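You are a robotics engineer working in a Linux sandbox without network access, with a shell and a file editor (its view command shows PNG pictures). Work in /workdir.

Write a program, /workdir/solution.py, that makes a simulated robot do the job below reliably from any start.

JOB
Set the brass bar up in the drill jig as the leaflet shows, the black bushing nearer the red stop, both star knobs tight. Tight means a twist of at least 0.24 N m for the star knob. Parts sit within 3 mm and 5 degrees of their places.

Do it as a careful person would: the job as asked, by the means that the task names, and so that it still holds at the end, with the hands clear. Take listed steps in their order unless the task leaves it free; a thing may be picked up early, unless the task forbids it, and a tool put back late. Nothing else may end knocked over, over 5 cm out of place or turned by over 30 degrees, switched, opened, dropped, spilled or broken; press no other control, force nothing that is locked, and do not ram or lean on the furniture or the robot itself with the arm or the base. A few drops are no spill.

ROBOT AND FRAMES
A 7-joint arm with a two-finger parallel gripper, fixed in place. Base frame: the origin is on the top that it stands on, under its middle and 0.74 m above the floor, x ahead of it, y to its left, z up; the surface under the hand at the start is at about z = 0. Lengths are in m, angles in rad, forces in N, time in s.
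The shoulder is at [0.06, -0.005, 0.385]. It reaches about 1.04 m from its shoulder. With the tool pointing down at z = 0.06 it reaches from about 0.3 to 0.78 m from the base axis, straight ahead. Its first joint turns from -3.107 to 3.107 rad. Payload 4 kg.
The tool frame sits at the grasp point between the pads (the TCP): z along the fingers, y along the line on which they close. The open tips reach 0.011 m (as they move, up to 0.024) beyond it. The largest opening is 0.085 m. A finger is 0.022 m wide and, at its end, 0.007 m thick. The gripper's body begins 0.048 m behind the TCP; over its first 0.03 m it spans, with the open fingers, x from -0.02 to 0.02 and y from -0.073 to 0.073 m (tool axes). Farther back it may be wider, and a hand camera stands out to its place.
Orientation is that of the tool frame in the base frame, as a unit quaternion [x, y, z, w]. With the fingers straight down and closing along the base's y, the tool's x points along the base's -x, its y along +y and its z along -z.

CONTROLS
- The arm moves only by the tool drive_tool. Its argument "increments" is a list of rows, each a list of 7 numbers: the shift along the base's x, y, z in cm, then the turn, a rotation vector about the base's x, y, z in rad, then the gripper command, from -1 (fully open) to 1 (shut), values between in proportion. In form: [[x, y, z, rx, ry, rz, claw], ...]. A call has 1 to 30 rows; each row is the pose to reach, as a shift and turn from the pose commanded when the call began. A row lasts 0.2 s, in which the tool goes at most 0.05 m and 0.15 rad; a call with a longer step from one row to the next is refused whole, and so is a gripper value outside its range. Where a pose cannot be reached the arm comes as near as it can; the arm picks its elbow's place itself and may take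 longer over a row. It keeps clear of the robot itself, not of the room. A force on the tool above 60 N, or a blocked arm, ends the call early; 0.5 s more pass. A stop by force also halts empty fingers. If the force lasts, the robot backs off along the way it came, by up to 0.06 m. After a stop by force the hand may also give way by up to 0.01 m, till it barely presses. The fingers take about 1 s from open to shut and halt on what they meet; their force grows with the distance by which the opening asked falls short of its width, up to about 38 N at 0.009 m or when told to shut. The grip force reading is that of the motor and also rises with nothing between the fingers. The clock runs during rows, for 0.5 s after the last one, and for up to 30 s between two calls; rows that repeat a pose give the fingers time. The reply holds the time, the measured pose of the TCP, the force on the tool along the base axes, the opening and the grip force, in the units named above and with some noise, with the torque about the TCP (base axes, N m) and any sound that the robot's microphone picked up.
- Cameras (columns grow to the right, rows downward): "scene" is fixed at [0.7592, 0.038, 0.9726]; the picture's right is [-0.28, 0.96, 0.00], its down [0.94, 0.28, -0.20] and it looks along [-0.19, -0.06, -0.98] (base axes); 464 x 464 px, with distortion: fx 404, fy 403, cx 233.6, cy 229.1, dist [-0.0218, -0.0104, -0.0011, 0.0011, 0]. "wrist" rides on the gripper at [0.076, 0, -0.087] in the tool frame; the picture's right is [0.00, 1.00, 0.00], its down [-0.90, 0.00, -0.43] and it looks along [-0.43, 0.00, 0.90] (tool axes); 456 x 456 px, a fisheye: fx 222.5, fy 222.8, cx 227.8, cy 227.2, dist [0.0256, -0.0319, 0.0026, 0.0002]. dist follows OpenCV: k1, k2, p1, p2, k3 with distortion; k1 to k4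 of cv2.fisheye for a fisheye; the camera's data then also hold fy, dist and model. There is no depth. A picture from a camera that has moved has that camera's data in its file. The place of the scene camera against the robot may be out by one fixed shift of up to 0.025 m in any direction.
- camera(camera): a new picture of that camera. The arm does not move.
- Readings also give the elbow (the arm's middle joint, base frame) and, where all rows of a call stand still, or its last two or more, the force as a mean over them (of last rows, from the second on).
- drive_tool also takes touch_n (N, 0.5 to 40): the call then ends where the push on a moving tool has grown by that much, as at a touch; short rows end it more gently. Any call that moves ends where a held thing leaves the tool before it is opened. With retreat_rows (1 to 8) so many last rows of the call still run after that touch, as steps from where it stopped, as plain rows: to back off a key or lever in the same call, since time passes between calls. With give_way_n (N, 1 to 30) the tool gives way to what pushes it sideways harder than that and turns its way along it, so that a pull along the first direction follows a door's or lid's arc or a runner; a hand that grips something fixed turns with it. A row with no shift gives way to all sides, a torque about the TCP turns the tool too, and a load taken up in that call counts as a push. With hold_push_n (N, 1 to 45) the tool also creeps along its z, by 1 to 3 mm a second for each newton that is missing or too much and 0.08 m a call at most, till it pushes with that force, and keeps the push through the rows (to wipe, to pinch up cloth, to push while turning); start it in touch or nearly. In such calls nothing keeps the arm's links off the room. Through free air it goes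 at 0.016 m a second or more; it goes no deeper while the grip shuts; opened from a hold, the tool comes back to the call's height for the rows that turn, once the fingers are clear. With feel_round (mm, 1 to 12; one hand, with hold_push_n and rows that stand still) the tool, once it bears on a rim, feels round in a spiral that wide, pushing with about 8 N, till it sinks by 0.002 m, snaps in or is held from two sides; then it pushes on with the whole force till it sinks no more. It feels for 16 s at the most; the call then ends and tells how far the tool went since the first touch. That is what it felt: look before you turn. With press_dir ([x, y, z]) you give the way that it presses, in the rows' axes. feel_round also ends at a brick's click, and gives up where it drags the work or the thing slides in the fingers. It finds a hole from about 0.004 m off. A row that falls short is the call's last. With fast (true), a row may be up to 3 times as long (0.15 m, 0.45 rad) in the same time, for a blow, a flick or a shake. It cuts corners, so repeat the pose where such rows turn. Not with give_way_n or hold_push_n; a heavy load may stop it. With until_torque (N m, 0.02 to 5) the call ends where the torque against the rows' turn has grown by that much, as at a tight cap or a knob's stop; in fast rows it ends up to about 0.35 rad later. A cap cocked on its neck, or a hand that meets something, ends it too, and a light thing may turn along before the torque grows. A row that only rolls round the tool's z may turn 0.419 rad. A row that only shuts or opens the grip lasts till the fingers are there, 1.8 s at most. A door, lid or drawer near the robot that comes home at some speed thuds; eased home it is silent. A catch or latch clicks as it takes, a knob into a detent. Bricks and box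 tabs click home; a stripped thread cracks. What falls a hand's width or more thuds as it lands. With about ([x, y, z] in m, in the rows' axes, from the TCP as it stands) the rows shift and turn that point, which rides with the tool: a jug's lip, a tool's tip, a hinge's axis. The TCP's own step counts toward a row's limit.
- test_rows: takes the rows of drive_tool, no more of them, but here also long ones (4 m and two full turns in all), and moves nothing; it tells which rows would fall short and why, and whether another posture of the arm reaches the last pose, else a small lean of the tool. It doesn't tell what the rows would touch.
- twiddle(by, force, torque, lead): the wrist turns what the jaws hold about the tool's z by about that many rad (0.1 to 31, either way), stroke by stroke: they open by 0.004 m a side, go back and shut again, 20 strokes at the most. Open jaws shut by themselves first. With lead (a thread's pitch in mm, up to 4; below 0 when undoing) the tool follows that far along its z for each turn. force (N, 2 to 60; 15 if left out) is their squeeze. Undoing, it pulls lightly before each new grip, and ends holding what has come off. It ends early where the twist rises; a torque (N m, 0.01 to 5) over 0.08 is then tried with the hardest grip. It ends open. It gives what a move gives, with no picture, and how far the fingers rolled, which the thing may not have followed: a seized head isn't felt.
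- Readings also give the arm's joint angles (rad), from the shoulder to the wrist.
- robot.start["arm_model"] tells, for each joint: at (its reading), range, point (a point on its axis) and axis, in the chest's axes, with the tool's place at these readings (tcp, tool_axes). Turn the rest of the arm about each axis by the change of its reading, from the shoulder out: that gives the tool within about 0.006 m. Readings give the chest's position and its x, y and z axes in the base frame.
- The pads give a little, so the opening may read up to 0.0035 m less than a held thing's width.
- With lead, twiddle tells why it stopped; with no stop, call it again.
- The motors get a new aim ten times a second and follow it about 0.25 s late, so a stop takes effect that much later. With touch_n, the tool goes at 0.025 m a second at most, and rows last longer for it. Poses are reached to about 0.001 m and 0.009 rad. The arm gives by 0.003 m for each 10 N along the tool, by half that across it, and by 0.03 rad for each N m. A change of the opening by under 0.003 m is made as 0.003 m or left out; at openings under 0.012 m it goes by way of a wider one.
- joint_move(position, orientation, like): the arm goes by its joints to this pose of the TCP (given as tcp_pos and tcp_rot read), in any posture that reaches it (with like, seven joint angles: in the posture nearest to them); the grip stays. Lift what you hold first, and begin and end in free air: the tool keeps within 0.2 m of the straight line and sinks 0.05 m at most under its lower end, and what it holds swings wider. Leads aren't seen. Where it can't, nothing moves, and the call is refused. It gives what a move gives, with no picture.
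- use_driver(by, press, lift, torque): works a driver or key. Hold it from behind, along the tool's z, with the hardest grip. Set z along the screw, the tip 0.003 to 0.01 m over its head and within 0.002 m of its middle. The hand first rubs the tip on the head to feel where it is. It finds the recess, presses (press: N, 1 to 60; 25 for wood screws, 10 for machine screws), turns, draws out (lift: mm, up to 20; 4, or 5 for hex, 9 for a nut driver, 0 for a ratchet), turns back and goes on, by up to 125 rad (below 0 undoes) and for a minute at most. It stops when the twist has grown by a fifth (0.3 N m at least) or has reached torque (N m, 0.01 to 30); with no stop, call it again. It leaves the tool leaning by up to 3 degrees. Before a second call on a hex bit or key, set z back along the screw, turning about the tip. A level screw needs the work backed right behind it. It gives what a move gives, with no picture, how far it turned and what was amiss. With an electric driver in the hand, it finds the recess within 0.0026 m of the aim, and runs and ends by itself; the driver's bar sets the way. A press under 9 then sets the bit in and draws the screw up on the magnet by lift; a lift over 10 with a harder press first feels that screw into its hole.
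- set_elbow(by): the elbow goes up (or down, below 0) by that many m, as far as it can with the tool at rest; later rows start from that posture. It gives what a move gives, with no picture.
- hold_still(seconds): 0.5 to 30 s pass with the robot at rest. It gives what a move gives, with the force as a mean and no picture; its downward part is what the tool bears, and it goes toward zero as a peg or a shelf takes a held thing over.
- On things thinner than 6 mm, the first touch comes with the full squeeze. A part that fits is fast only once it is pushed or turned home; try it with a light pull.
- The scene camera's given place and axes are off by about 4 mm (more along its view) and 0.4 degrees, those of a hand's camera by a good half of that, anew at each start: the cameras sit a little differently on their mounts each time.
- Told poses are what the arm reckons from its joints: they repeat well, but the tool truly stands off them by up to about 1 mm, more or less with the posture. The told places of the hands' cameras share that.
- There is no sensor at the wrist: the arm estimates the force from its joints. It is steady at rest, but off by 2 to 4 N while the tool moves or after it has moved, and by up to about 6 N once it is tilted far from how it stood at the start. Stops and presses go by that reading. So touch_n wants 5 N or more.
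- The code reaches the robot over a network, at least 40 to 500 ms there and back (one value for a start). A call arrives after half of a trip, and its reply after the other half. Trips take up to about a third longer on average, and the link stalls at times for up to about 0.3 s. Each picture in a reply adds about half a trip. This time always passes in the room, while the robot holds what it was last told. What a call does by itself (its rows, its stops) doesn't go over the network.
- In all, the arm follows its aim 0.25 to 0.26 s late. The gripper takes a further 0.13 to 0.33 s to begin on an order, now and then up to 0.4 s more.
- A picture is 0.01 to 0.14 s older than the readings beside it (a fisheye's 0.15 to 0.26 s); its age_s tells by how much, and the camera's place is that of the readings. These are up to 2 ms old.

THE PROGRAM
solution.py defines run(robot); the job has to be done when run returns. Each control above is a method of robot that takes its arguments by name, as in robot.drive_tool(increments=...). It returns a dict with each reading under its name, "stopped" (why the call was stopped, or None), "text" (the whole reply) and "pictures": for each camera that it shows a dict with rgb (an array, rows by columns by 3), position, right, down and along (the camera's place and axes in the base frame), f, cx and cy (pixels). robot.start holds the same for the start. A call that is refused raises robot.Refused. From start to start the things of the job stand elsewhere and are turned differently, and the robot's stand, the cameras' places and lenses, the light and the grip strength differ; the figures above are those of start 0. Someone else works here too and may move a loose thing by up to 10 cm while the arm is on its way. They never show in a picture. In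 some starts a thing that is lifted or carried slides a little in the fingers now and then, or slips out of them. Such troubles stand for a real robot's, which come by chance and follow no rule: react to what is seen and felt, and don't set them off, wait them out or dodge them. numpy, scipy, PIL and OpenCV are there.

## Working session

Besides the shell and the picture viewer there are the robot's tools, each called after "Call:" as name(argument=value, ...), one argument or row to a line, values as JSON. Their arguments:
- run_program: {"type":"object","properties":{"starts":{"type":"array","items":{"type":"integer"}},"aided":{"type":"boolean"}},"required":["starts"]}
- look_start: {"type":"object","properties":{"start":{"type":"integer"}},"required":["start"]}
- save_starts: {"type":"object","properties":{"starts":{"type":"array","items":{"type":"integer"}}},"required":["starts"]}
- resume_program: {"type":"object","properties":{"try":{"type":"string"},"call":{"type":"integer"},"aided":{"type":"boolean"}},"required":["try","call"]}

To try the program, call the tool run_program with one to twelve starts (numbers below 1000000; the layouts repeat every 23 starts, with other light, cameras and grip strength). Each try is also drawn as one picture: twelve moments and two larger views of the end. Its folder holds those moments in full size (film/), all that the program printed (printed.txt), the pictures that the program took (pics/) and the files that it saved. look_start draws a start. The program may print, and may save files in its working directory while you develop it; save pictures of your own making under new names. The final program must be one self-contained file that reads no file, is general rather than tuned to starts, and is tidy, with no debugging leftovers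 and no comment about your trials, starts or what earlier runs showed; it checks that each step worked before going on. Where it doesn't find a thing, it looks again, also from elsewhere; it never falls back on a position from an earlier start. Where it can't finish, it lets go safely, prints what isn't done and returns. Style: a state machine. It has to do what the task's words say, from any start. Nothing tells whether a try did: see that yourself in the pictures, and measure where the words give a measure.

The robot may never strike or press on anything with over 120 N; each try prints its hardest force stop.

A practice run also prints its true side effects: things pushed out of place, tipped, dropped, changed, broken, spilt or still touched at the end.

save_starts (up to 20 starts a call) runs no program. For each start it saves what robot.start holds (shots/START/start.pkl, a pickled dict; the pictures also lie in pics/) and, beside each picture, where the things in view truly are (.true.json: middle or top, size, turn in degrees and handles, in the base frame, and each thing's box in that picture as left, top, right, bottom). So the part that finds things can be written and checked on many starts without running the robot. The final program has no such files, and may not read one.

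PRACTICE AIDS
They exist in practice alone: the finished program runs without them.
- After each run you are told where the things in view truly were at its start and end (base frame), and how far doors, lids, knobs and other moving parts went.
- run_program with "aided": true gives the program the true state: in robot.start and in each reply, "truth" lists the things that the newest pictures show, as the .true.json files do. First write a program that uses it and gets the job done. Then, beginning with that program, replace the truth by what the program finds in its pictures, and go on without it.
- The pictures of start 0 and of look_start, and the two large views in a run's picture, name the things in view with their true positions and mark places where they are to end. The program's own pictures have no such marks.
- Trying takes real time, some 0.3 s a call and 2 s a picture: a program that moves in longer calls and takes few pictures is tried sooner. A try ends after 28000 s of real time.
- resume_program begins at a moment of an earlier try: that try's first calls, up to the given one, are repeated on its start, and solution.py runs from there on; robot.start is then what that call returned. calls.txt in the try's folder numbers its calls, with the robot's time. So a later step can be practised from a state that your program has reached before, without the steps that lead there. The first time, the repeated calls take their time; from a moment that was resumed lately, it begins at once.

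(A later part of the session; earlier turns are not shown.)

```bash
cd /workdir && ls && wc -l src/*.py dev_*.py dv.py tw.py && cat src/00_head.py src/10_geometry.py src/20_things.py src/25_kinds.py
```

```text
cal10.npy
core0.py
crop.py
dev_aided.py
dev_collect.py
dv.py
kin0.py
lib0.py
m1.py
m2.py
m3.py
m4.py
meas.py
mont.py
pics
rect.py
runs
shots
solution.py
src
start0
t1.py
t2.py
t3.py
t4.py
t5.py
t6.py
t7.py
t8.py
tr.py
tw.py
v
    6 src/00_head.py
  197 src/10_geometry.py
   78 src/20_things.py
  134 src/25_kinds.py
  185 src/30_vision.py
  256 src/40_arm.py
  164 src/50_plan.py
  233 src/60_job.py
   68 dev_aided.py
   96 dev_collect.py
   28 dv.py
   27 tw.py
 1472 total
"""Sets the brass bar up in the drill jig, in the order that the leaflet shows.

Things are found by laying their edges over the wrist camera's pictures. Grasps and paths are
checked against a model of the arm, the hand and what stands on the bench. Lengths are in m,
except where a shape is written down, which is in mm.
"""
from dataclasses import dataclass
from functools import cached_property

import cv2
import numpy as np
from scipy.spatial.transform import Rotation

MM = 0.001
EX, EY, EZ = np.eye(3)


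# ---------------------------------------------------------------- poses and shapes

def unit(v):
    return v / (np.linalg.norm(v, axis=-1, keepdims=True) + 1e-12)


def turn(vector):
    """Rotation matrix of a rotation vector."""
    return cv2.Rodrigues(np.asarray(vector, float))[0]


def turn_vector(matrix):
    return Rotation.from_matrix(matrix).as_rotvec()


def pose(position=(0, 0, 0), rotation=None):
    result = np.eye(4)
    result[:3, 3] = position
    if rotation is not None:
        result[:3, :3] = rotation
    return result


def flat_pose(x, y, z, yaw):
    return pose((x, y, z), turn(yaw * EZ))


def inverse(p):
    return pose(-p[:3, :3].T @ p[:3, 3], p[:3, :3].T)


def apply(p, points):
    return np.asarray(points) @ p[:3, :3].T + p[:3, 3]


def shifted(p, by):
    return pose(p[:3, 3] + by, p[:3, :3])


def nudged(p, step):
    """The pose shifted by step[:3] and turned by step[3:] about its own origin."""
    return pose(p[:3, 3] + step[:3], turn(step[3:]) @ p[:3, :3])


def difference(a, b):
    """The step that nudges pose b into pose a."""
    return np.r_[a[:3, 3] - b[:3, 3], turn_vector(a[:3, :3] @ b[:3, :3].T)]


def angle_between(a, b):
    return np.arccos(np.clip(unit(a) @ unit(b), -1, 1))


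def circle(count, phase=0.0):
    angles = phase + np.arange(count) * 2 * np.pi / count
    return np.c_[np.cos(angles), np.sin(angles), np.zeros(count)]


class Solids:
    """A set of convex solids, each given by its bounding planes (normal, offset)."""

    def __init__(self, solids=()):
        self.solids = list(solids)
        self.planes = np.vstack(self.solids) if self.solids else np.zeros((0, 4))
        self.starts = np.cumsum([0] + [len(s) for s in self.solids[:-1]])

    def __add__(self, other):
        return Solids(self.solids + other.solids)

    def at(self, p):
        normals = self.planes[:, :3] @ p[:3, :3].T
        planes = np.c_[normals, self.planes[:, 3] + normals @ p[:3, 3]]
        return Solids(np.split(planes, self.starts[1:]))

    def grown(self, by):
        return Solids([solid + (0, 0, 0, by) for solid in self.solids])

    def distance(self, points):
        """Distance of each point from the nearest solid; below zero inside."""
        heights = self.planes[:, :3] @ points.T - self.planes[:, 3:]
        return np.maximum.reduceat(heights, self.starts).min(axis=0)

    def gap(self, points):
        """The least distance of any of the points."""
        low, high = points.min(axis=0), points.max(axis=0)
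        normals, offsets = self.planes[:, :3], self.planes[:, 3]
        bounds = np.maximum.reduceat(np.minimum(normals * low, normals * high).sum(axis=1) - offsets,
                                     self.starts)
        least = np.inf
        for i in bounds.argsort():
            if bounds[i] >= least:
                break
            solid = self.solids[i]
            least = min(least, (solid[:, :3] @ points.T - solid[:, 3:]).max(axis=0).min())
        return least

    def hide(self, points, eye, slack=0.3 * MM):
        """Which points are hidden from the eye."""
        if not self.solids or not len(points):
            return np.zeros(len(points), bool)
        height = self.planes[:, :3] @ points.T - self.planes[:, 3:] + slack
        rate = self.planes[:, :3] @ (eye - points).T
        crossing = -height / np.where(np.abs(rate) < 1e-12, 1e-12, rate)
        enter = np.maximum.reduceat(np.where(rate < 0, crossing, 0.0), self.starts)
        leave = np.minimum.reduceat(np.where(rate >= 0, crossing, 1.0), self.starts)
        return ((np.maximum(enter, 0) < np.minimum(leave, 1))).any(axis=0)


NO_SOLIDS = Solids()


class Shape:
    """A rigid thing: its solids, and points along the edges that a camera can see of it.

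    Sizes are handed over in mm. Round pieces stand along the shape's z axis.
    """

    def __init__(self, spacing=2.0):
        self.spacing = spacing
        self.body = Solids()
        self.points = np.zeros((0, 3))
        self.tangents = np.zeros((0, 3))
        self.flanks = np.zeros((0, 5))      # a point of a cylinder's axis, its radius, the side
        self.corners = np.zeros((0, 3))

    def _count(self, length):
        return max(1, int(length / self.spacing + 0.37))

    def _edges(self, points, tangents):
        self.points = np.vstack([self.points, points * MM])
        self.tangents = np.vstack([self.tangents, np.broadcast_to(tangents, points.shape)])

    def line(self, a, b):
        a, b = np.array(a, float), np.array(b, float)
        count = self._count(np.linalg.norm(b - a))
        self._edges(a + np.outer((np.arange(count) + 0.5) / count, b - a), unit(b - a))
        return self

    def outline(self, corners):
        for a, b in zip(corners, np.roll(corners, -1, axis=0)):
            self.line(a, b)
        return self

    def ring(self, x, y, z, radius):
        spokes = circle(max(8, self._count(2 * np.pi * radius)))
        self._edges(spokes * radius + (x, y, z), np.cross(EZ, spokes))
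        return self

    def prism(self, face, along, edges=True):
        """A convex face swept along a vector."""
        face, along = np.array(face, float), np.array(along, float)
        middle = face.mean(axis=0) + along / 2
        cap = unit(np.cross(face[1] - face[0], face[2] - face[1]))
        normals = np.vstack([unit(np.cross(np.roll(face, -1, axis=0) - face, along)), cap, cap])
        anchors = np.vstack([face, face[0], face[0] + along])
        normals *= np.sign(((anchors - middle) * normals).sum(axis=1))[:, None]
        self.body += Solids([np.c_[normals, (normals * anchors).sum(axis=1) * MM]])
        self.corners = np.vstack([self.corners, face * MM, (face + along) * MM])
        if edges:
            self.outline(face).outline(face + along)
            for corner in face:
                self.line(corner, corner + along)
        return self

    def box(self, x0, x1, y0, y1, z0, z1, edges=True):
        face = [(x0, y0, z0), (x1, y0, z0), (x1, y1, z0), (x0, y1, z0)]
        return self.prism(face, (0, 0, z1 - z0), edges)

    def cylinder(self, x, y, radius, z0, z1, edges=True):
        self.prism(circle(12) * radius + (x, y, z0), (0, 0, z1 - z0), edges=False)
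        if edges:
            self.ring(x, y, z0, radius).ring(x, y, z1, radius)
            count = self._count(z1 - z0)
            rows = [(x * MM, y * MM, (z0 + (z1 - z0) * (i + 0.5) / count) * MM, radius * MM, side)
                    for i in range(count) for side in (-1, 1)]
            self.flanks = np.vstack([self.flanks, rows])
        return self

    def contour(self, eye):
        """Edge points and tangents for an eye given in the shape's frame, hidden ones too."""
        axis, radius, side = self.flanks[:, :3], self.flanks[:, 3:4], self.flanks[:, 4:]
        toward = (eye - axis) * (1, 1, 0)
        lean = np.minimum(radius / (np.linalg.norm(toward, axis=1, keepdims=True) + 1e-9), 1)
        out = lean * unit(toward) + side * np.sqrt(1 - lean ** 2) * np.cross(EZ, unit(toward))
        return (np.vstack([self.points, axis + radius * out]),
                np.vstack([self.tangents, np.tile(EZ, (len(axis), 1))]))


# ---------------------------------------------------------------- the things on the bench
# The jig's frame lies on the bench top under the middle of the jig base; the red stop is at -x.

BOARD_TOP, BASE_TOP, POST_TOP, PLATE_TOP, STUD_TOP = 6, 26, 65, 75, 84
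BOARD = (-170, 430, -82, 168)
RACK = (378, 412, -41, 104, BOARD_TOP, 16)
PIN_SOCKET = (395, 83)


def jig_shape(spacing):
    shape = Shape(spacing).box(-88, 88, -55, 55, BOARD_TOP + 1, BASE_TOP - 0.5)
    shape.box(-80, -62, -13.8, 13.8, BASE_TOP, 58.6).ring(66.5, 0, BASE_TOP, 5.3)
    for side in (-1, 1):
        shape.cylinder(0, 38 * side, 7.9, BASE_TOP, POST_TOP)
        shape.cylinder(0, 38 * side, 3.9, POST_TOP, STUD_TOP - 2)
    return shape


def board_shape(spacing):
    x0, x1, y0, y1 = BOARD
    shape = Shape(spacing).box(*BOARD, 0, BOARD_TOP, edges=False).box(*RACK)
    shape.outline([(x, y, BOARD_TOP) for x, y in ((x0, y0), (x1, y0), (x1, y1), (x0, y1))])
    for x in (-35, 35):
        shape.box(x - 5, x + 5, 105, 145, BOARD_TOP, 21, edges=False)
    return shape


def leaflet_shape():
    shape = Shape(12).prism([(-210, -97, 0), (-210, 97, 0), (-210, 44, 265)], (420, 0, 0), False)
    return shape.outline([(-210, -97, 0), (210, -97, 0), (210, 44, 265), (-210, 44, 265)])


def tub_shape():
    shape = Shape(10).box(-135, 135, -150, 150, 0, 100, edges=False)
    for side in (-1, 1):
        shape.line((135 * side, -125, 100), (135 * side, 125, 100))
        shape.line((-110, 150 * side, 100), (110, 150 * side, 100))
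    return shape


def vee_shape():
    shape = Shape()
    for side in (-1, 1):
        half = [(0, 0), (22 * side, 0), (22 * side, 30), (16 * side, 30), (0, 14)]
        shape.prism([(-12, y, z) for y, z in half], (24, 0, 0), edges=False)
    profile = [(-21.8, 0), (21.8, 0), (21.8, 30), (16, 30), (0, 14), (-16, 30), (-21.8, 30)]
    for x in (-11.9, 11.9):
        shape.outline([(x, y, z) for y, z in profile])
    for y, z in profile:
        shape.line((-12, y, z), (12, y, z))
    return shape


def plate_shape():
    shape = Shape(3).box(-29, 29, -52, 52, 0, 10)
    for z in (0, 10):
        for side in (-1, 1):
            shape.ring(15 * side, 0, z, 7.3).ring(0, 38 * side, z, 4.5)
    return shape


def bushing_shape():
    return Shape(1.5).cylinder(0, 0, 6.6, 0.8, 10).cylinder(0, 0, 10, 10.2, 21.8)


def knob_shape():
    head = circle(6, np.pi / 6) * 17.2 + (0, 0, 14.5)
    return Shape().cylinder(0, 0, 8.9, 0.3, 14.5).prism(head, (0, 0, 11))


JIG, COARSE_JIG = jig_shape(2.5), jig_shape(8)
KIT_BOARD = board_shape(10)
LEAFLET, TUB = leaflet_shape(), tub_shape()
BENCH = Solids([np.array([[0.0, 0.0, 1.0, 0.0]])])
STAND = (Shape().box(-95, 122, -122, 230, 66, 102, False).cylinder(0, 0, 100, 0, 66, False)
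         .cylinder(60, 0, 50, 100, 330, False).cylinder(-50, 180, 45, 100, 900, False).body)


def spins(count):
    return np.array([flat_pose(0, 0, 0, 2 * np.pi * i / count) for i in range(count)])


@dataclass
class Hold:
    """Two opposite faces or lines of a part that the pads can pinch. Sizes are in mm."""
    width: float
    middle: tuple           # of the touched patch, half way between the pads
    half_size: tuple        # of that patch: across and along the part's z
    yaw: float = 0.0        # 0 closes along the part's y
    cost: float = 0.0


@dataclass(eq=False)
class Kind:
    """A sort of part. Its z axis points up when it is in its seat, or runs along the bar."""
    name: str
    shape: Shape
    symmetries: np.ndarray  # the turns that leave it looking the same
    holds: list
    leans: list             # the rotation vectors in degrees at which it can rest on a top

    @cached_property
    def middle(self):
        return (self.shape.corners.min(axis=0) + self.shape.corners.max(axis=0)) / 2

    @cached_property
    def radius(self):
        return np.linalg.norm(self.shape.corners - self.middle, axis=1).max()

    @cached_property
    def skin(self):
        """Some points that cover its outside."""
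        return np.vstack([self.shape.corners, self.shape.points[::5]])

    @property
    def is_round(self):
        return len(self.symmetries) >= 24

    def resting(self, rotation):
        """Its pose with this rotation, lying on z = 0 with its middle over the origin."""
        x, y, _ = rotation @ self.middle
        return pose((-x, -y, -(self.shape.corners @ rotation[2]).min()), rotation)

    @cached_property
    def rests(self):
        return [self.resting(turn(np.radians(lean))) for lean in self.leans]

    def nearest_twin(self, place, wanted):
        """Of the poses that look the same as the place, the one turned least from the wanted."""
        twins = [place @ symmetry for symmetry in self.symmetries]
        twin = max(twins, key=lambda p: np.sum(p[:3, :3] * wanted[:3, :3]))
        if self.is_round:
            twin = twin @ flat_pose(0, 0, 0, difference(wanted, twin)[3:] @ twin[:3, 2])
        return twin

    def squared_up(self, place):
        """The same place, with a round part spun so that its y axis is level."""
        if not self.is_round or abs(place[2, 2]) > 0.999:
            return place
        return place @ flat_pose(0, 0, 0, np.arctan2(place[2, 1], place[2, 0]))

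    def offset(self, place, wanted):
        """How far its middle is from where it is wanted, and by what angle it is turned."""
        twin = self.nearest_twin(place, wanted)
        return (np.linalg.norm(apply(twin, self.middle) - apply(wanted, self.middle)),
                np.linalg.norm(difference(twin, wanted)[3:]))


def rod_symmetries(length):
    flip = pose((0, 0, length * MM), turn(np.pi * EY))
    return np.vstack([spins(24), spins(24) @ flip])


UPRIGHT, LYING, UPSIDE_DOWN = (0, 0, 0), (0, 90, 0), (0, 180, 0)
VEE = Kind("vee block", vee_shape(), spins(2),
           [Hold(44, (0, 0, 19), (10, 9)), Hold(24, (0, 0, 11), (20, 8), np.pi / 2, 0.3)],
           [UPRIGHT, LYING, (90, 0, 0), UPSIDE_DOWN])
PIN = Kind("stop pin", Shape(1.5).cylinder(0, 0, 4.85, 0.6, 55.4), rod_symmetries(56),
           [Hold(10, (0, 0, 46), (0, 8))], [UPRIGHT, LYING])
BAR = Kind("brass bar", Shape(2.5).cylinder(0, 0, 10, 0, 120), rod_symmetries(120),
           [Hold(20, (0, 0, 60), (0, 11)), Hold(20, (0, 0, 80), (0, 11), 0, 0.4)], [LYING])
PLATE = Kind("bushing plate", plate_shape(), spins(2),
             [Hold(58, (0, 0, 5), (11, 5), np.pi / 2)], [UPRIGHT])
BLACK_BUSHING, GOLD_BUSHING = (
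    Kind(f"{colour} drill bushing", bushing_shape(), spins(24), [Hold(20, (0, 0, 16), (0, 6))],
         [UPRIGHT, LYING, (0, 72, 0), UPSIDE_DOWN]) for colour in ("black", "gold"))
KNOB = Kind("star knob", knob_shape(), spins(6),
            [Hold(32, (0, 0, 20), (0, 6), yaw) for yaw in (0, np.pi / 2)],
            [UPRIGHT, LYING, (90, 0, 0), (0, 63, 0), (63, 0, 0), UPSIDE_DOWN])


@dataclass(eq=False)
class Seat:
    """Where a part belongs in the jig's frame, and how far it goes down to get there."""
    name: str
    kind: Kind
    place: np.ndarray
    depth: float


def seat(name, kind, position, depth, lean=UPRIGHT):
    return Seat(name, kind, pose(np.array(position) * MM, turn(np.radians(lean))), depth * MM)


SEATS = [
    seat("vee block by the red stop", VEE, (-44, 0, BASE_TOP), 7),
    seat("vee block by the pin", VEE, (44, 0, BASE_TOP), 7),
    seat("stop pin", PIN, (66.5, 0, BASE_TOP - 14), 14),
    seat("brass bar", BAR, (-60, 0, 54.1), 24, LYING),
    seat("bushing plate", PLATE, (0, 0, POST_TOP), STUD_TOP - POST_TOP),
    seat("black bushing", BLACK_BUSHING, (-15, 0, POST_TOP), 10),
    seat("gold bushing", GOLD_BUSHING, (15, 0, POST_TOP), 10),
    seat("first star knob", KNOB, (0, 38, PLATE_TOP), STUD_TOP - PLATE_TOP),
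    seat("second star knob", KNOB, (0, -38, PLATE_TOP), STUD_TOP - PLATE_TOP),
]


@dataclass(eq=False)
class Part:
    kind: Kind
    place: np.ndarray       # in the base frame, as last seen
    seat: Seat = None

    @property
    def middle(self):
        return apply(self.place, self.kind.middle)

    @property
    def body(self):
        return self.kind.shape.body.at(self.place)
```

```bash
cd /workdir && cat src/30_vision.py src/40_arm.py
```

```text
# ---------------------------------------------------------------- pictures

EDGE_BINS = 12


class View:
    """One picture of the wrist camera, with its lens and the place that it was taken from."""

    FIELD = 0.93        # rad from the lens's axis, within which the picture is trusted

    def __init__(self, picture, correction, hand):
        axes = np.c_[picture["right"], picture["down"], picture["along"]]
        self.told = pose(picture["position"], Rotation.from_matrix(axes).as_matrix())
        self.pose = self.told @ correction
        self.hand = hand
        self.focal = np.array([picture["f"], picture["fy"]])
        self.centre = np.array([picture["cx"], picture["cy"]])
        self.lens = np.array(picture["dist"][:4], float)
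        self.image = cv2.GaussianBlur(np.asarray(picture["rgb"], np.float32), (0, 0), 0.6)

    @property
    def eye(self):
        return self.pose[:3, 3]

    def project(self, points):
        local = (points - self.eye) @ self.pose[:3, :3]
        off_axis = np.hypot(local[..., 0], local[..., 1]) + 1e-12
        angle = np.arctan2(off_axis, local[..., 2])
        bent = angle * np.polyval([*self.lens[::-1], 1], np.minimum(angle, 1.2) ** 2)
        return local[..., :2] * (bent / off_axis)[..., None] * self.focal + self.centre

    def rays(self, pixels):
        flat = (pixels - self.centre) / self.focal
        bent = np.linalg.norm(flat, axis=-1, keepdims=True) + 1e-12
        angle = np.minimum(bent, 1.2)
        for _ in range(3):
            angle = np.minimum(bent / np.polyval([*self.lens[::-1], 1], angle ** 2), 1.2)
        local = np.concatenate([flat / bent * np.sin(angle), np.cos(angle)], axis=-1)
        return local @ self.pose[:3, :3].T

    def slopes(self, points):
        """How each point's pixel moves with its place: points by 2 by 3."""
        pixels = self.project(points)
        return np.stack([self.project(points + 1e-5 * e) - pixels for e in np.eye(3)], -1) / 1e-5

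    def sees(self, points, others=NO_SOLIDS):
        inside = unit(points - self.eye) @ self.pose[:3, 2] > np.cos(self.FIELD)
        return inside & ~self.hand.hide(points, self.eye) & ~others.hide(points, self.eye)

    def outline(self, shape, place, others=NO_SOLIDS):
        """The edge points of a shape at that place that this picture shows, with tangents."""
        eye = apply(inverse(place), self.eye)
        points, tangents = shape.contour(eye)
        facing = ~shape.body.hide(points, eye)
        points, tangents = apply(place, points[facing]), tangents[facing] @ place[:3, :3].T
        seen = self.sees(points, others)
        return points[seen], tangents[seen]

    def nearest_edges(self, points, tangents, spread):
        """For each point, the offset in pixels of the likeliest edge across its tangent, how
        clear that edge is, and how the offset changes with the point's place."""
        pixels, slopes = self.project(points), self.slopes(points)
        along = np.einsum("nij,nj->ni", slopes, tangents)
        stretch = np.linalg.norm(along, axis=1) / np.linalg.norm(slopes, axis=(1, 2)) * 1.41
        along = unit(along)
        across = along[:, ::-1] * (-1, 1)
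        offsets = np.arange(-2 * spread - 1.5, 2 * spread + 1.6, 0.5)
        line = pixels[:, None] + offsets[:, None] * across[:, None]
        profile = sum(cv2.remap(self.image, (line + side * along[:, None]).astype(np.float32),
                                None, cv2.INTER_CUBIC) for side in (-1, 0, 1)) / 3
        rise = np.linalg.norm(profile[:, 2:] - profile[:, :-2], axis=2)
        before, peak, after = rise[:, :-2], rise[:, 1:-1], rise[:, 2:]
        bend = np.minimum(before - 2 * peak + after, -1e-6)
        offset = offsets[2:-2] + np.clip(0.25 * (before - after) / bend, -0.5, 0.5)
        contrast = peak / (profile[:, 2:-2].mean(axis=2) + 25)
        clarity = np.clip((contrast - 0.04) / 0.2, 0, 1) * (peak >= before) * (peak > after)
        merit = clarity * contrast ** 0.25 * np.exp(-0.5 * (offset / spread) ** 2)
        best = (np.arange(len(points)), merit.argmax(axis=1))
        return offset[best], clarity[best] * stretch, np.einsum("ni,nij->nj", across, slopes)

    @cached_property
    def edge_maps(self):
        """For each direction, how clearly an edge of that direction passes near each pixel."""
        dx, dy = (cv2.Sobel(self.image, -1, *order, scale=0.125) for order in ((1, 0), (0, 1)))
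        level = self.image.mean(axis=2) + 25
        xx, xy, yy = ((a * b).sum(axis=2) / level ** 2 for a, b in ((dx, dx), (dx, dy), (dy, dy)))
        contrast = np.sqrt(xx + yy)
        crest = contrast / (cv2.dilate(contrast, np.ones((3, 3))) + 1e-6)
        clarity = np.clip((contrast - 0.03) / 0.12, 0, 1) * crest ** 2
        direction = 0.5 * np.arctan2(2 * xy, xx - yy) + np.pi / 2
        maps = [clarity * np.cos(direction - i * np.pi / EDGE_BINS) ** 12 for i in range(EDGE_BINS)]
        cross = cv2.getStructuringElement(cv2.MORPH_CROSS, (3, 3))
        return np.stack([cv2.dilate(255 * m, cross) for m in maps]).astype(np.uint8)

    def edge_support(self, points, tangents, shifts):
        """For each shift of the points, the sum of the edge clarity under them."""
        pixels, slopes = self.project(points), self.slopes(points)
        along = np.einsum("nij,nj->ni", slopes, tangents)
        bins = np.rint(np.arctan2(along[:, 1], along[:, 0]) * EDGE_BINS / np.pi).astype(int)
        moved = (pixels[:, :, None] + slopes @ shifts.T + 0.5).astype(int)
        moved = np.clip(moved, 0, min(self.image.shape[:2]) - 1)
        found = self.edge_maps[bins[:, None] % EDGE_BINS, moved[:, 1], moved[:, 0]]
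        return found.sum(axis=0) / 255


def firmness(spreads, axes=np.eye(3)):
    """The information matrix of six spreads: shifts along the axes and turns about them."""
    frame = np.kron(np.eye(2), axes)
    return frame @ np.diag(1 / np.square(spreads)) @ frame.T


FREE = firmness([0.02] * 3 + [0.5] * 3)
LEVEL = firmness([0.02, 0.02, 0.002, 0.002, 0.002, 0.5])
WIDE_FIT, CLOSE_FIT = (4, 3, 2, 2, 1.5, 1, 1, 1), (2, 1.5, 1, 1, 1)


def edge_equations(view, shape, place, others, spread):
    """Weighted offsets of a shape's edges in a view, their slopes, and the points."""
    points, tangents = view.outline(shape, place, others)
    if not len(points):
        return np.zeros(0), np.zeros(0), np.zeros((0, 3)), points
    offsets, clarity, slopes = view.nearest_edges(points, tangents, spread)
    weights = clarity / (1 + (offsets / (0.7 * spread)) ** 2) ** 2 / spread ** 2
    return offsets, weights, slopes, points


def fit(shape, start, views, others=NO_SOLIDS, prior=FREE, spreads=CLOSE_FIT, anchor=None):
    """The place of a shape that suits the views best, and the share of its edges found there."""
    place, anchor = start, start if anchor is None else anchor
    for spread in spreads:
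        matrix, pull, found = prior.copy(), prior @ difference(anchor, place), []
        for view in views:
            offsets, weights, slopes, points = edge_equations(view, shape, place, others, spread)
            rows = np.c_[slopes, np.cross(points - place[:3, 3], slopes)]
            matrix += rows.T @ (rows * weights[:, None])
            pull += rows.T @ (weights * offsets)
            found.extend(weights)
        place = nudged(place, np.linalg.solve(matrix, pull))
    return place, sum(found) / (len(found) + 10)


def calibrate(shape, place, views):
    """The camera's true seat on its mount, from views of one shape from several sides."""
    prior = np.diag(1 / np.square([0.02] * 3 + [0.1] * 3 + [0.002] * 3 + [0.005] * 3
                                  + [0.0003] * 3 * len(views)))
    state = np.zeros(len(prior))        # the shape's place, the mount, each view's own shift
    for spread in (5, 4, *WIDE_FIT, 1, 1):
        matrix, pull = prior.copy(), -prior @ state
        for i, view in enumerate(views):
            own = slice(12 + 3 * i, 15 + 3 * i)
            view.pose = shifted(view.told @ nudged(np.eye(4), state[6:12]), state[own])
            offsets, weights, slopes, points = edge_equations(
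                view, shape, nudged(place, state[:6]), NO_SOLIDS, spread)
            rows = np.zeros((len(points), len(state)))
            rows[:, :6] = np.c_[slopes, np.cross(points - place[:3, 3], slopes)]
            rows[:, 6:9] = -slopes @ view.pose[:3, :3]
            rows[:, 9:12] = -np.cross(points - view.eye, slopes) @ view.pose[:3, :3]
            rows[:, own] = -slopes
            matrix += rows.T @ (rows * weights[:, None])
            pull += rows.T @ (weights * offsets)
        state += np.linalg.solve(matrix, pull)
    return nudged(np.eye(4), state[6:12]), nudged(place, state[:6])


def grid(reach, step, heights=(0,)):
    """Shifts on a level disc, at each of the heights."""
    ticks = np.arange(-int(reach / step), int(reach / step) + 1) * step
    shifts = np.stack(np.meshgrid(ticks, ticks, heights), axis=-1).reshape(-1, 3)
    return shifts[np.hypot(shifts[:, 0], shifts[:, 1]) <= reach + 1e-9]


def search(shape, places, shifts, views, others=NO_SOLIDS):
    """Each place at its best shift, with the share of edges found there, the best first."""
    results = []
    for place in places:
        support, count = np.zeros(len(shifts)), 10
        for view in views:
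            points, tangents = view.outline(shape, place, others)
            every = slice(None, None, len(points) // 150 + 1)
            support += view.edge_support(points[every], tangents[every], shifts)
            count += len(points[every])
        results.append((shifted(place, shifts[support.argmax()]), support.max() / count))
    return sorted(results, key=lambda result: -result[1])


# ---------------------------------------------------------------- the arm and the hand

FULL_OPENING = 0.085
CAMERA_MOUNT = pose((0.076, 0, -0.0866), np.array([[0, -0.9031, -0.4294],
                                                   [1, 0, 0],
                                                   [0, -0.4294, 0.9031]]))


def fingertip(opening):
    """How far the fingertips reach beyond the TCP; their links swing forward as they close."""
    return np.sqrt(0.057 ** 2 - (opening / 2 - 0.006) ** 2) - 0.0328


def slab_points(outline, half_x, spacing):
    """Points along a (y, z) outline in mm, repeated across the width in x."""
    outline = np.array(outline, float)
    rim = np.vstack([np.linspace(a, b, int(np.linalg.norm(b - a) / spacing) + 2)[:-1]
                     for a, b in zip(outline, np.roll(outline, -1, axis=0))])
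    across = np.linspace(-half_x, half_x, int(2 * half_x / spacing) + 2)
    return np.vstack([np.c_[np.full(len(rim), x), rim] for x in across])


def box_points(x0, x1, half_y, z0, z1):
    outline = [(-half_y, z0), (half_y, z0), (half_y, z1), (-half_y, z1)]
    return slab_points(outline, (x1 - x0) / 2, 16) + ((x0 + x1) / 2, 0, 0)


HAND_BODY = MM * np.vstack(
    [slab_points([(-20, -48), (20, -48), (43, -80), (43, -103), (-43, -103), (-43, -80)], 21, 15),
     box_points(-58, -33, 19, -126, -85),           # connector
     box_points(65, 90, 17, -122, -85),             # camera
     box_points(90, 103, 17, -118, -94),
     box_points(35, 85, 47, -178, -136)]            # vision module
    + [circle(12) * 39 + (0, 0, z) for z in range(-103, -260, -22)])


def finger_outlines(opening):
    """(y, z) outlines in mm and half widths of one finger's pad, backing and links."""
    y, tip = opening / 2 / MM, fingertip(opening) / MM
    knuckle = np.interp(opening, (0, 0.05, FULL_OPENING), (-68, -80, -94))
    return [([(y, tip), (y + 7, tip), (y + 7, tip - 38), (y, tip - 38)], 11),
            ([(y + 7, tip - 6), (y + 13, tip - 10), (y + 14, tip - 38), (y + 7, tip - 38)], 8),
            ([(y + 2, tip - 38), (y + 15, tip - 37), (y + 34, tip - 45),
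              (66 + y / 4, knuckle), (13, -85)], 18)]


def hand_points(opening):
    finger = np.vstack([slab_points(outline, half, 9) for outline, half in finger_outlines(opening)])
    return np.vstack([finger * MM, finger * (MM, -MM, MM), HAND_BODY])


def hand_solids(opening):
    """The fingers and the palm, slightly enlarged, as they stand in the wrist camera's way."""
    y, tip = opening / 2 / MM, fingertip(opening) / MM
    shape = Shape().box(-23, 23, -45, 45, -100, -46, edges=False)
    for side in (-1, 1):
        shape.box(-12, 12, *sorted((side * (y - 0.3), side * (y + 15))), tip - 40, tip + 1, False)
        shape.box(-21, 21, *sorted((side * (y - 0.3), side * (y + 38))), -100, tip - 36, False)
    return shape.body


def hand_pose(position, along, camera_side):
    """A tool pose from the fingers' direction and the side that the camera is to be on."""
    z = unit(along)
    y = unit(np.cross(z, camera_side))
    return pose(position, np.c_[np.cross(y, z), y, z])


class Kinematics:
    """Forward and inverse kinematics from the arm's own description."""

    LOW = np.array([-2.85, -2.0, -2.85, 0.25, -2.85, -1.9, -2.87])
    HIGH = np.array([2.85, 2.0, 2.85, 2.46, 2.85, 1.9, 2.87])
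    POSTURE_WEIGHT = np.array([0.05, 0.05, 1.0, 0.05, 0.5, 0.05, 0.02])

    def __init__(self, start):
        model = start["arm_model"]
        chest = pose(start["chest position"], np.array(start["chest axes"]).T)
        self.zero = np.array(model["at"])
        self.points = apply(chest, model["point"])
        self.axes = unit(np.array(model["axis"]) @ chest[:3, :3].T)
        self.tool = chest @ pose(model["tcp"], turn(turn_vector(np.array(model["tool_axes"]).T)))
        self.wrist = apply(inverse(self.tool), self.points[5])

    def forward(self, joints):
        """The tool's pose, and a point and the axis of each joint."""
        link, points, axes = np.eye(4), np.zeros((7, 3)), np.zeros((7, 3))
        for i, angle in enumerate(joints - self.zero):
            points[i], axes[i] = apply(link, self.points[i]), link[:3, :3] @ self.axes[i]
            rotation = turn(self.axes[i] * angle)
            link = link @ pose(self.points[i] - rotation @ self.points[i], rotation)
        return link @ self.tool, points, axes

    def in_reach(self, target):
        wrist = target[..., :3, :3] @ self.wrist + target[..., :3, 3]
        stretch = np.linalg.norm(wrist - self.points[1], axis=-1)
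        return (stretch > 0.255) & (stretch < 0.728)

    def solve(self, target, near=None):
        """Joint angles for a tool pose, elbow up or else close to the given ones; or None."""
        if not self.in_reach(target):
            return None
        if near is None:
            wrist = apply(target, self.wrist) - self.points[1]
            near = np.array([np.arctan2(wrist[1], wrist[0]), 0.7, 0, 1.6, 0, 0.8, 0])
            camera_side = self.forward(near)[0][:3, :3].T @ target[:3, 0]
            near[6] = -np.arctan2(camera_side[1], camera_side[0])
        joints = np.array(near)
        for _ in range(40):
            tool, points, axes = self.forward(joints)
            error = difference(target, tool) * (1, 1, 1, 0.3, 0.3, 0.3)
            jacobian = np.vstack([np.cross(axes, tool[:3, 3] - points).T, 0.3 * axes.T])
            beyond = np.clip(joints, self.LOW + 0.05, self.HIGH - 0.05) - joints
            weight = 1e-5 * (self.POSTURE_WEIGHT + 50.0 * (beyond != 0))
            pull = 1e-5 * (self.POSTURE_WEIGHT * (near - joints) + 50.0 * beyond)
            step = np.linalg.solve(jacobian.T @ jacobian + np.diag(weight + 1e-5),
                                   jacobian.T @ error + pull)
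            joints = joints + step * min(1.0, 0.4 / (np.abs(step).max() + 1e-9))
            if np.abs(step).max() < 0.01 and np.linalg.norm(error) < 0.001:
                inside = (joints > self.LOW).all() and (joints < self.HIGH).all()
                return joints if inside else None
        return None

    def link_points(self, joints):
        """The tool's pose, and points along the upper arm, the forearm and the wrist."""
        tool, points, _ = self.forward(joints)
        wrist = apply(tool, (0, 0, -0.25))
        return tool, np.vstack([np.linspace(points[2], points[3], 4),
                                np.linspace(points[3], points[5], 8), wrist])


class Trouble(Exception):
    """A step did not go as planned; the state machine decides what follows."""


class Arm:
    """The robot's controls, with its last readings and the pose last asked of it."""

    def __init__(self, robot):
        self.robot = robot
        self.kinematics = Kinematics(robot.start)
        self.claw = -1.0
        self.read(robot.start)

    def read(self, reply, aim=None):
        self.pose = pose(reply["tcp_pos"], Rotation.from_quat(reply["tcp_rot"]).as_matrix())
        self.joints = np.array(reply["joint angles"])
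        self.opening = reply["gripper_width"]
        self.force = np.array(reply.get("mean force", reply["wrist_force"]))
        self.stopped = reply["stopped"]
        self.reply = reply
        lost = aim is None or self.stopped or np.linalg.norm((aim - self.pose)[:3, 3]) > 0.008
        self.aim = self.pose if lost else aim

    def drive(self, steps, **options):
        rows = [[*(100 * step[:3]), *step[3:], self.claw] for step in steps]
        reply = self.robot.drive_tool(increments=np.array(rows).tolist(), **options)
        self.read(reply, nudged(self.aim, steps[-1]))

    def move(self, target, stride=0.02, **options):
        """A straight move. The stride is the length of a row."""
        step = difference(target, self.aim)
        count = max(np.linalg.norm(step[:3]) / stride, np.linalg.norm(step[3:]) / 0.1)
        count = min(int(count) + 1, 29)
        self.drive([step * min(1, (i + 1) / count) for i in range(count + 1)], **options)

    def rest(self):
        self.read(self.robot.hold_still(seconds=0.5), self.aim)

    def set_opening(self, opening):
        self.claw = float(np.clip(1 - 2 * opening / FULL_OPENING, -1, 1))
        self.drive(np.zeros((3, 6)))

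    def swing(self, joints, target=None):
        """A move by the joints, in two halves if the robot will not make it in one."""
        target = self.kinematics.forward(joints)[0] if target is None else target
        try:
            self.read(self.robot.joint_move(
                position=target[:3, 3].tolist(), like=joints.tolist(),
                orientation=Rotation.from_matrix(target[:3, :3]).as_quat().tolist()), target)
        except self.robot.Refused as refusal:
            if np.abs(joints - self.joints).max() < 0.3:
                raise Trouble(f"the arm refuses a move: {refusal}") from None
            self.swing((joints + self.joints) / 2)
            if not self.stopped:
                self.swing(joints, target)


class Room:
    """Clearances and routes for the arm among solids, for one opening and one held thing."""

    LINK_RADIUS = 0.06

    def __init__(self, kinematics, solids, opening, load=None):
        self.kinematics = kinematics
        self.solids, self.all_solids = solids, solids + STAND
        self.points = hand_points(opening)
        if load is not None:
            self.points = np.vstack([self.points, load])

    def gap(self, tool):
        """The least distance between the hand and anything else."""
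        return self.all_solids.gap(apply(tool, self.points))

    def arm_gap(self, joints):
        tool, links = self.kinematics.link_points(joints)
        return min(self.gap(tool), self.solids.gap(links) - self.LINK_RADIUS)

    def posture(self, tool, margin, near=None):
        """Joint angles that hold the tool there with this much room, or None."""
        if not self.kinematics.in_reach(tool) or self.gap(tool) < margin:
            return None
        joints = self.kinematics.solve(tool, near)
        return joints if joints is not None and self.arm_gap(joints) >= margin else None

    def is_free(self, a, b, margin):
        share, length = 0.0, np.abs(b - a) @ (0.9, 0.9, 0.6, 0.65, 0.35, 0.35, 0.12) + 1e-6
        while share < 1:
            gap = self.arm_gap(a + share * (b - a))
            if gap < margin:
                return False
            share += max(gap, 0.006) / length
        return True

    def ways_out(self, joints):
        """Postures to pass on leaving or reaching the given one: raised, or drawn back."""
        tool = self.kinematics.forward(joints)[0]
        outward = unit(tool[:3, 3] * (1, 1, 0)) * np.sign(0.5 - np.linalg.norm(tool[:2, 3]))
        yield []
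        for rise in (0.03, 0.07, 0.13, 0.22):
            for way in (EZ, -tool[:3, 2], EZ + 0.6 * outward):
                raised = self.kinematics.solve(shifted(tool, rise * way), joints)
                if raised is not None:
                    yield [raised]

    def route(self, start, goal):
        """A list of postures that leads from start to goal through free air, or None."""
        ends = [min(0.02, 0.7 * self.arm_gap(joints) - 0.001) for joints in (start, goal)]
        if self.is_free(start, goal, 0.02) or (
                np.abs(goal - start).max() < 0.5 and self.is_free(start, goal, min(ends))):
            return [goal]
        exits, entries = ([way for way in self.ways_out(joints)
                           if not way or self.is_free(joints, way[0], margin)]
                          for joints, margin in zip((start, goal), ends))
        pairs = sorted((i + j, i, j) for i in range(len(exits)) for j in range(len(entries)))
        for detour in (False, True):
            for _, i, j in pairs:
                a, b = (exits[i] or [start])[0], (entries[j] or [goal])[0]
                stops = [a, b]
                if detour:
                    stops.insert(1, np.array([(a[0] + b[0]) / 2, 0.4, 0, 1.6, 0, 1.0, (a[6] + b[6]) / 2]))
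                if all(self.is_free(p, q, 0.02) for p, q in zip(stops, stops[1:])):
                    return exits[i] + stops[1:-1] + entries[j] + [goal]
        return None
```

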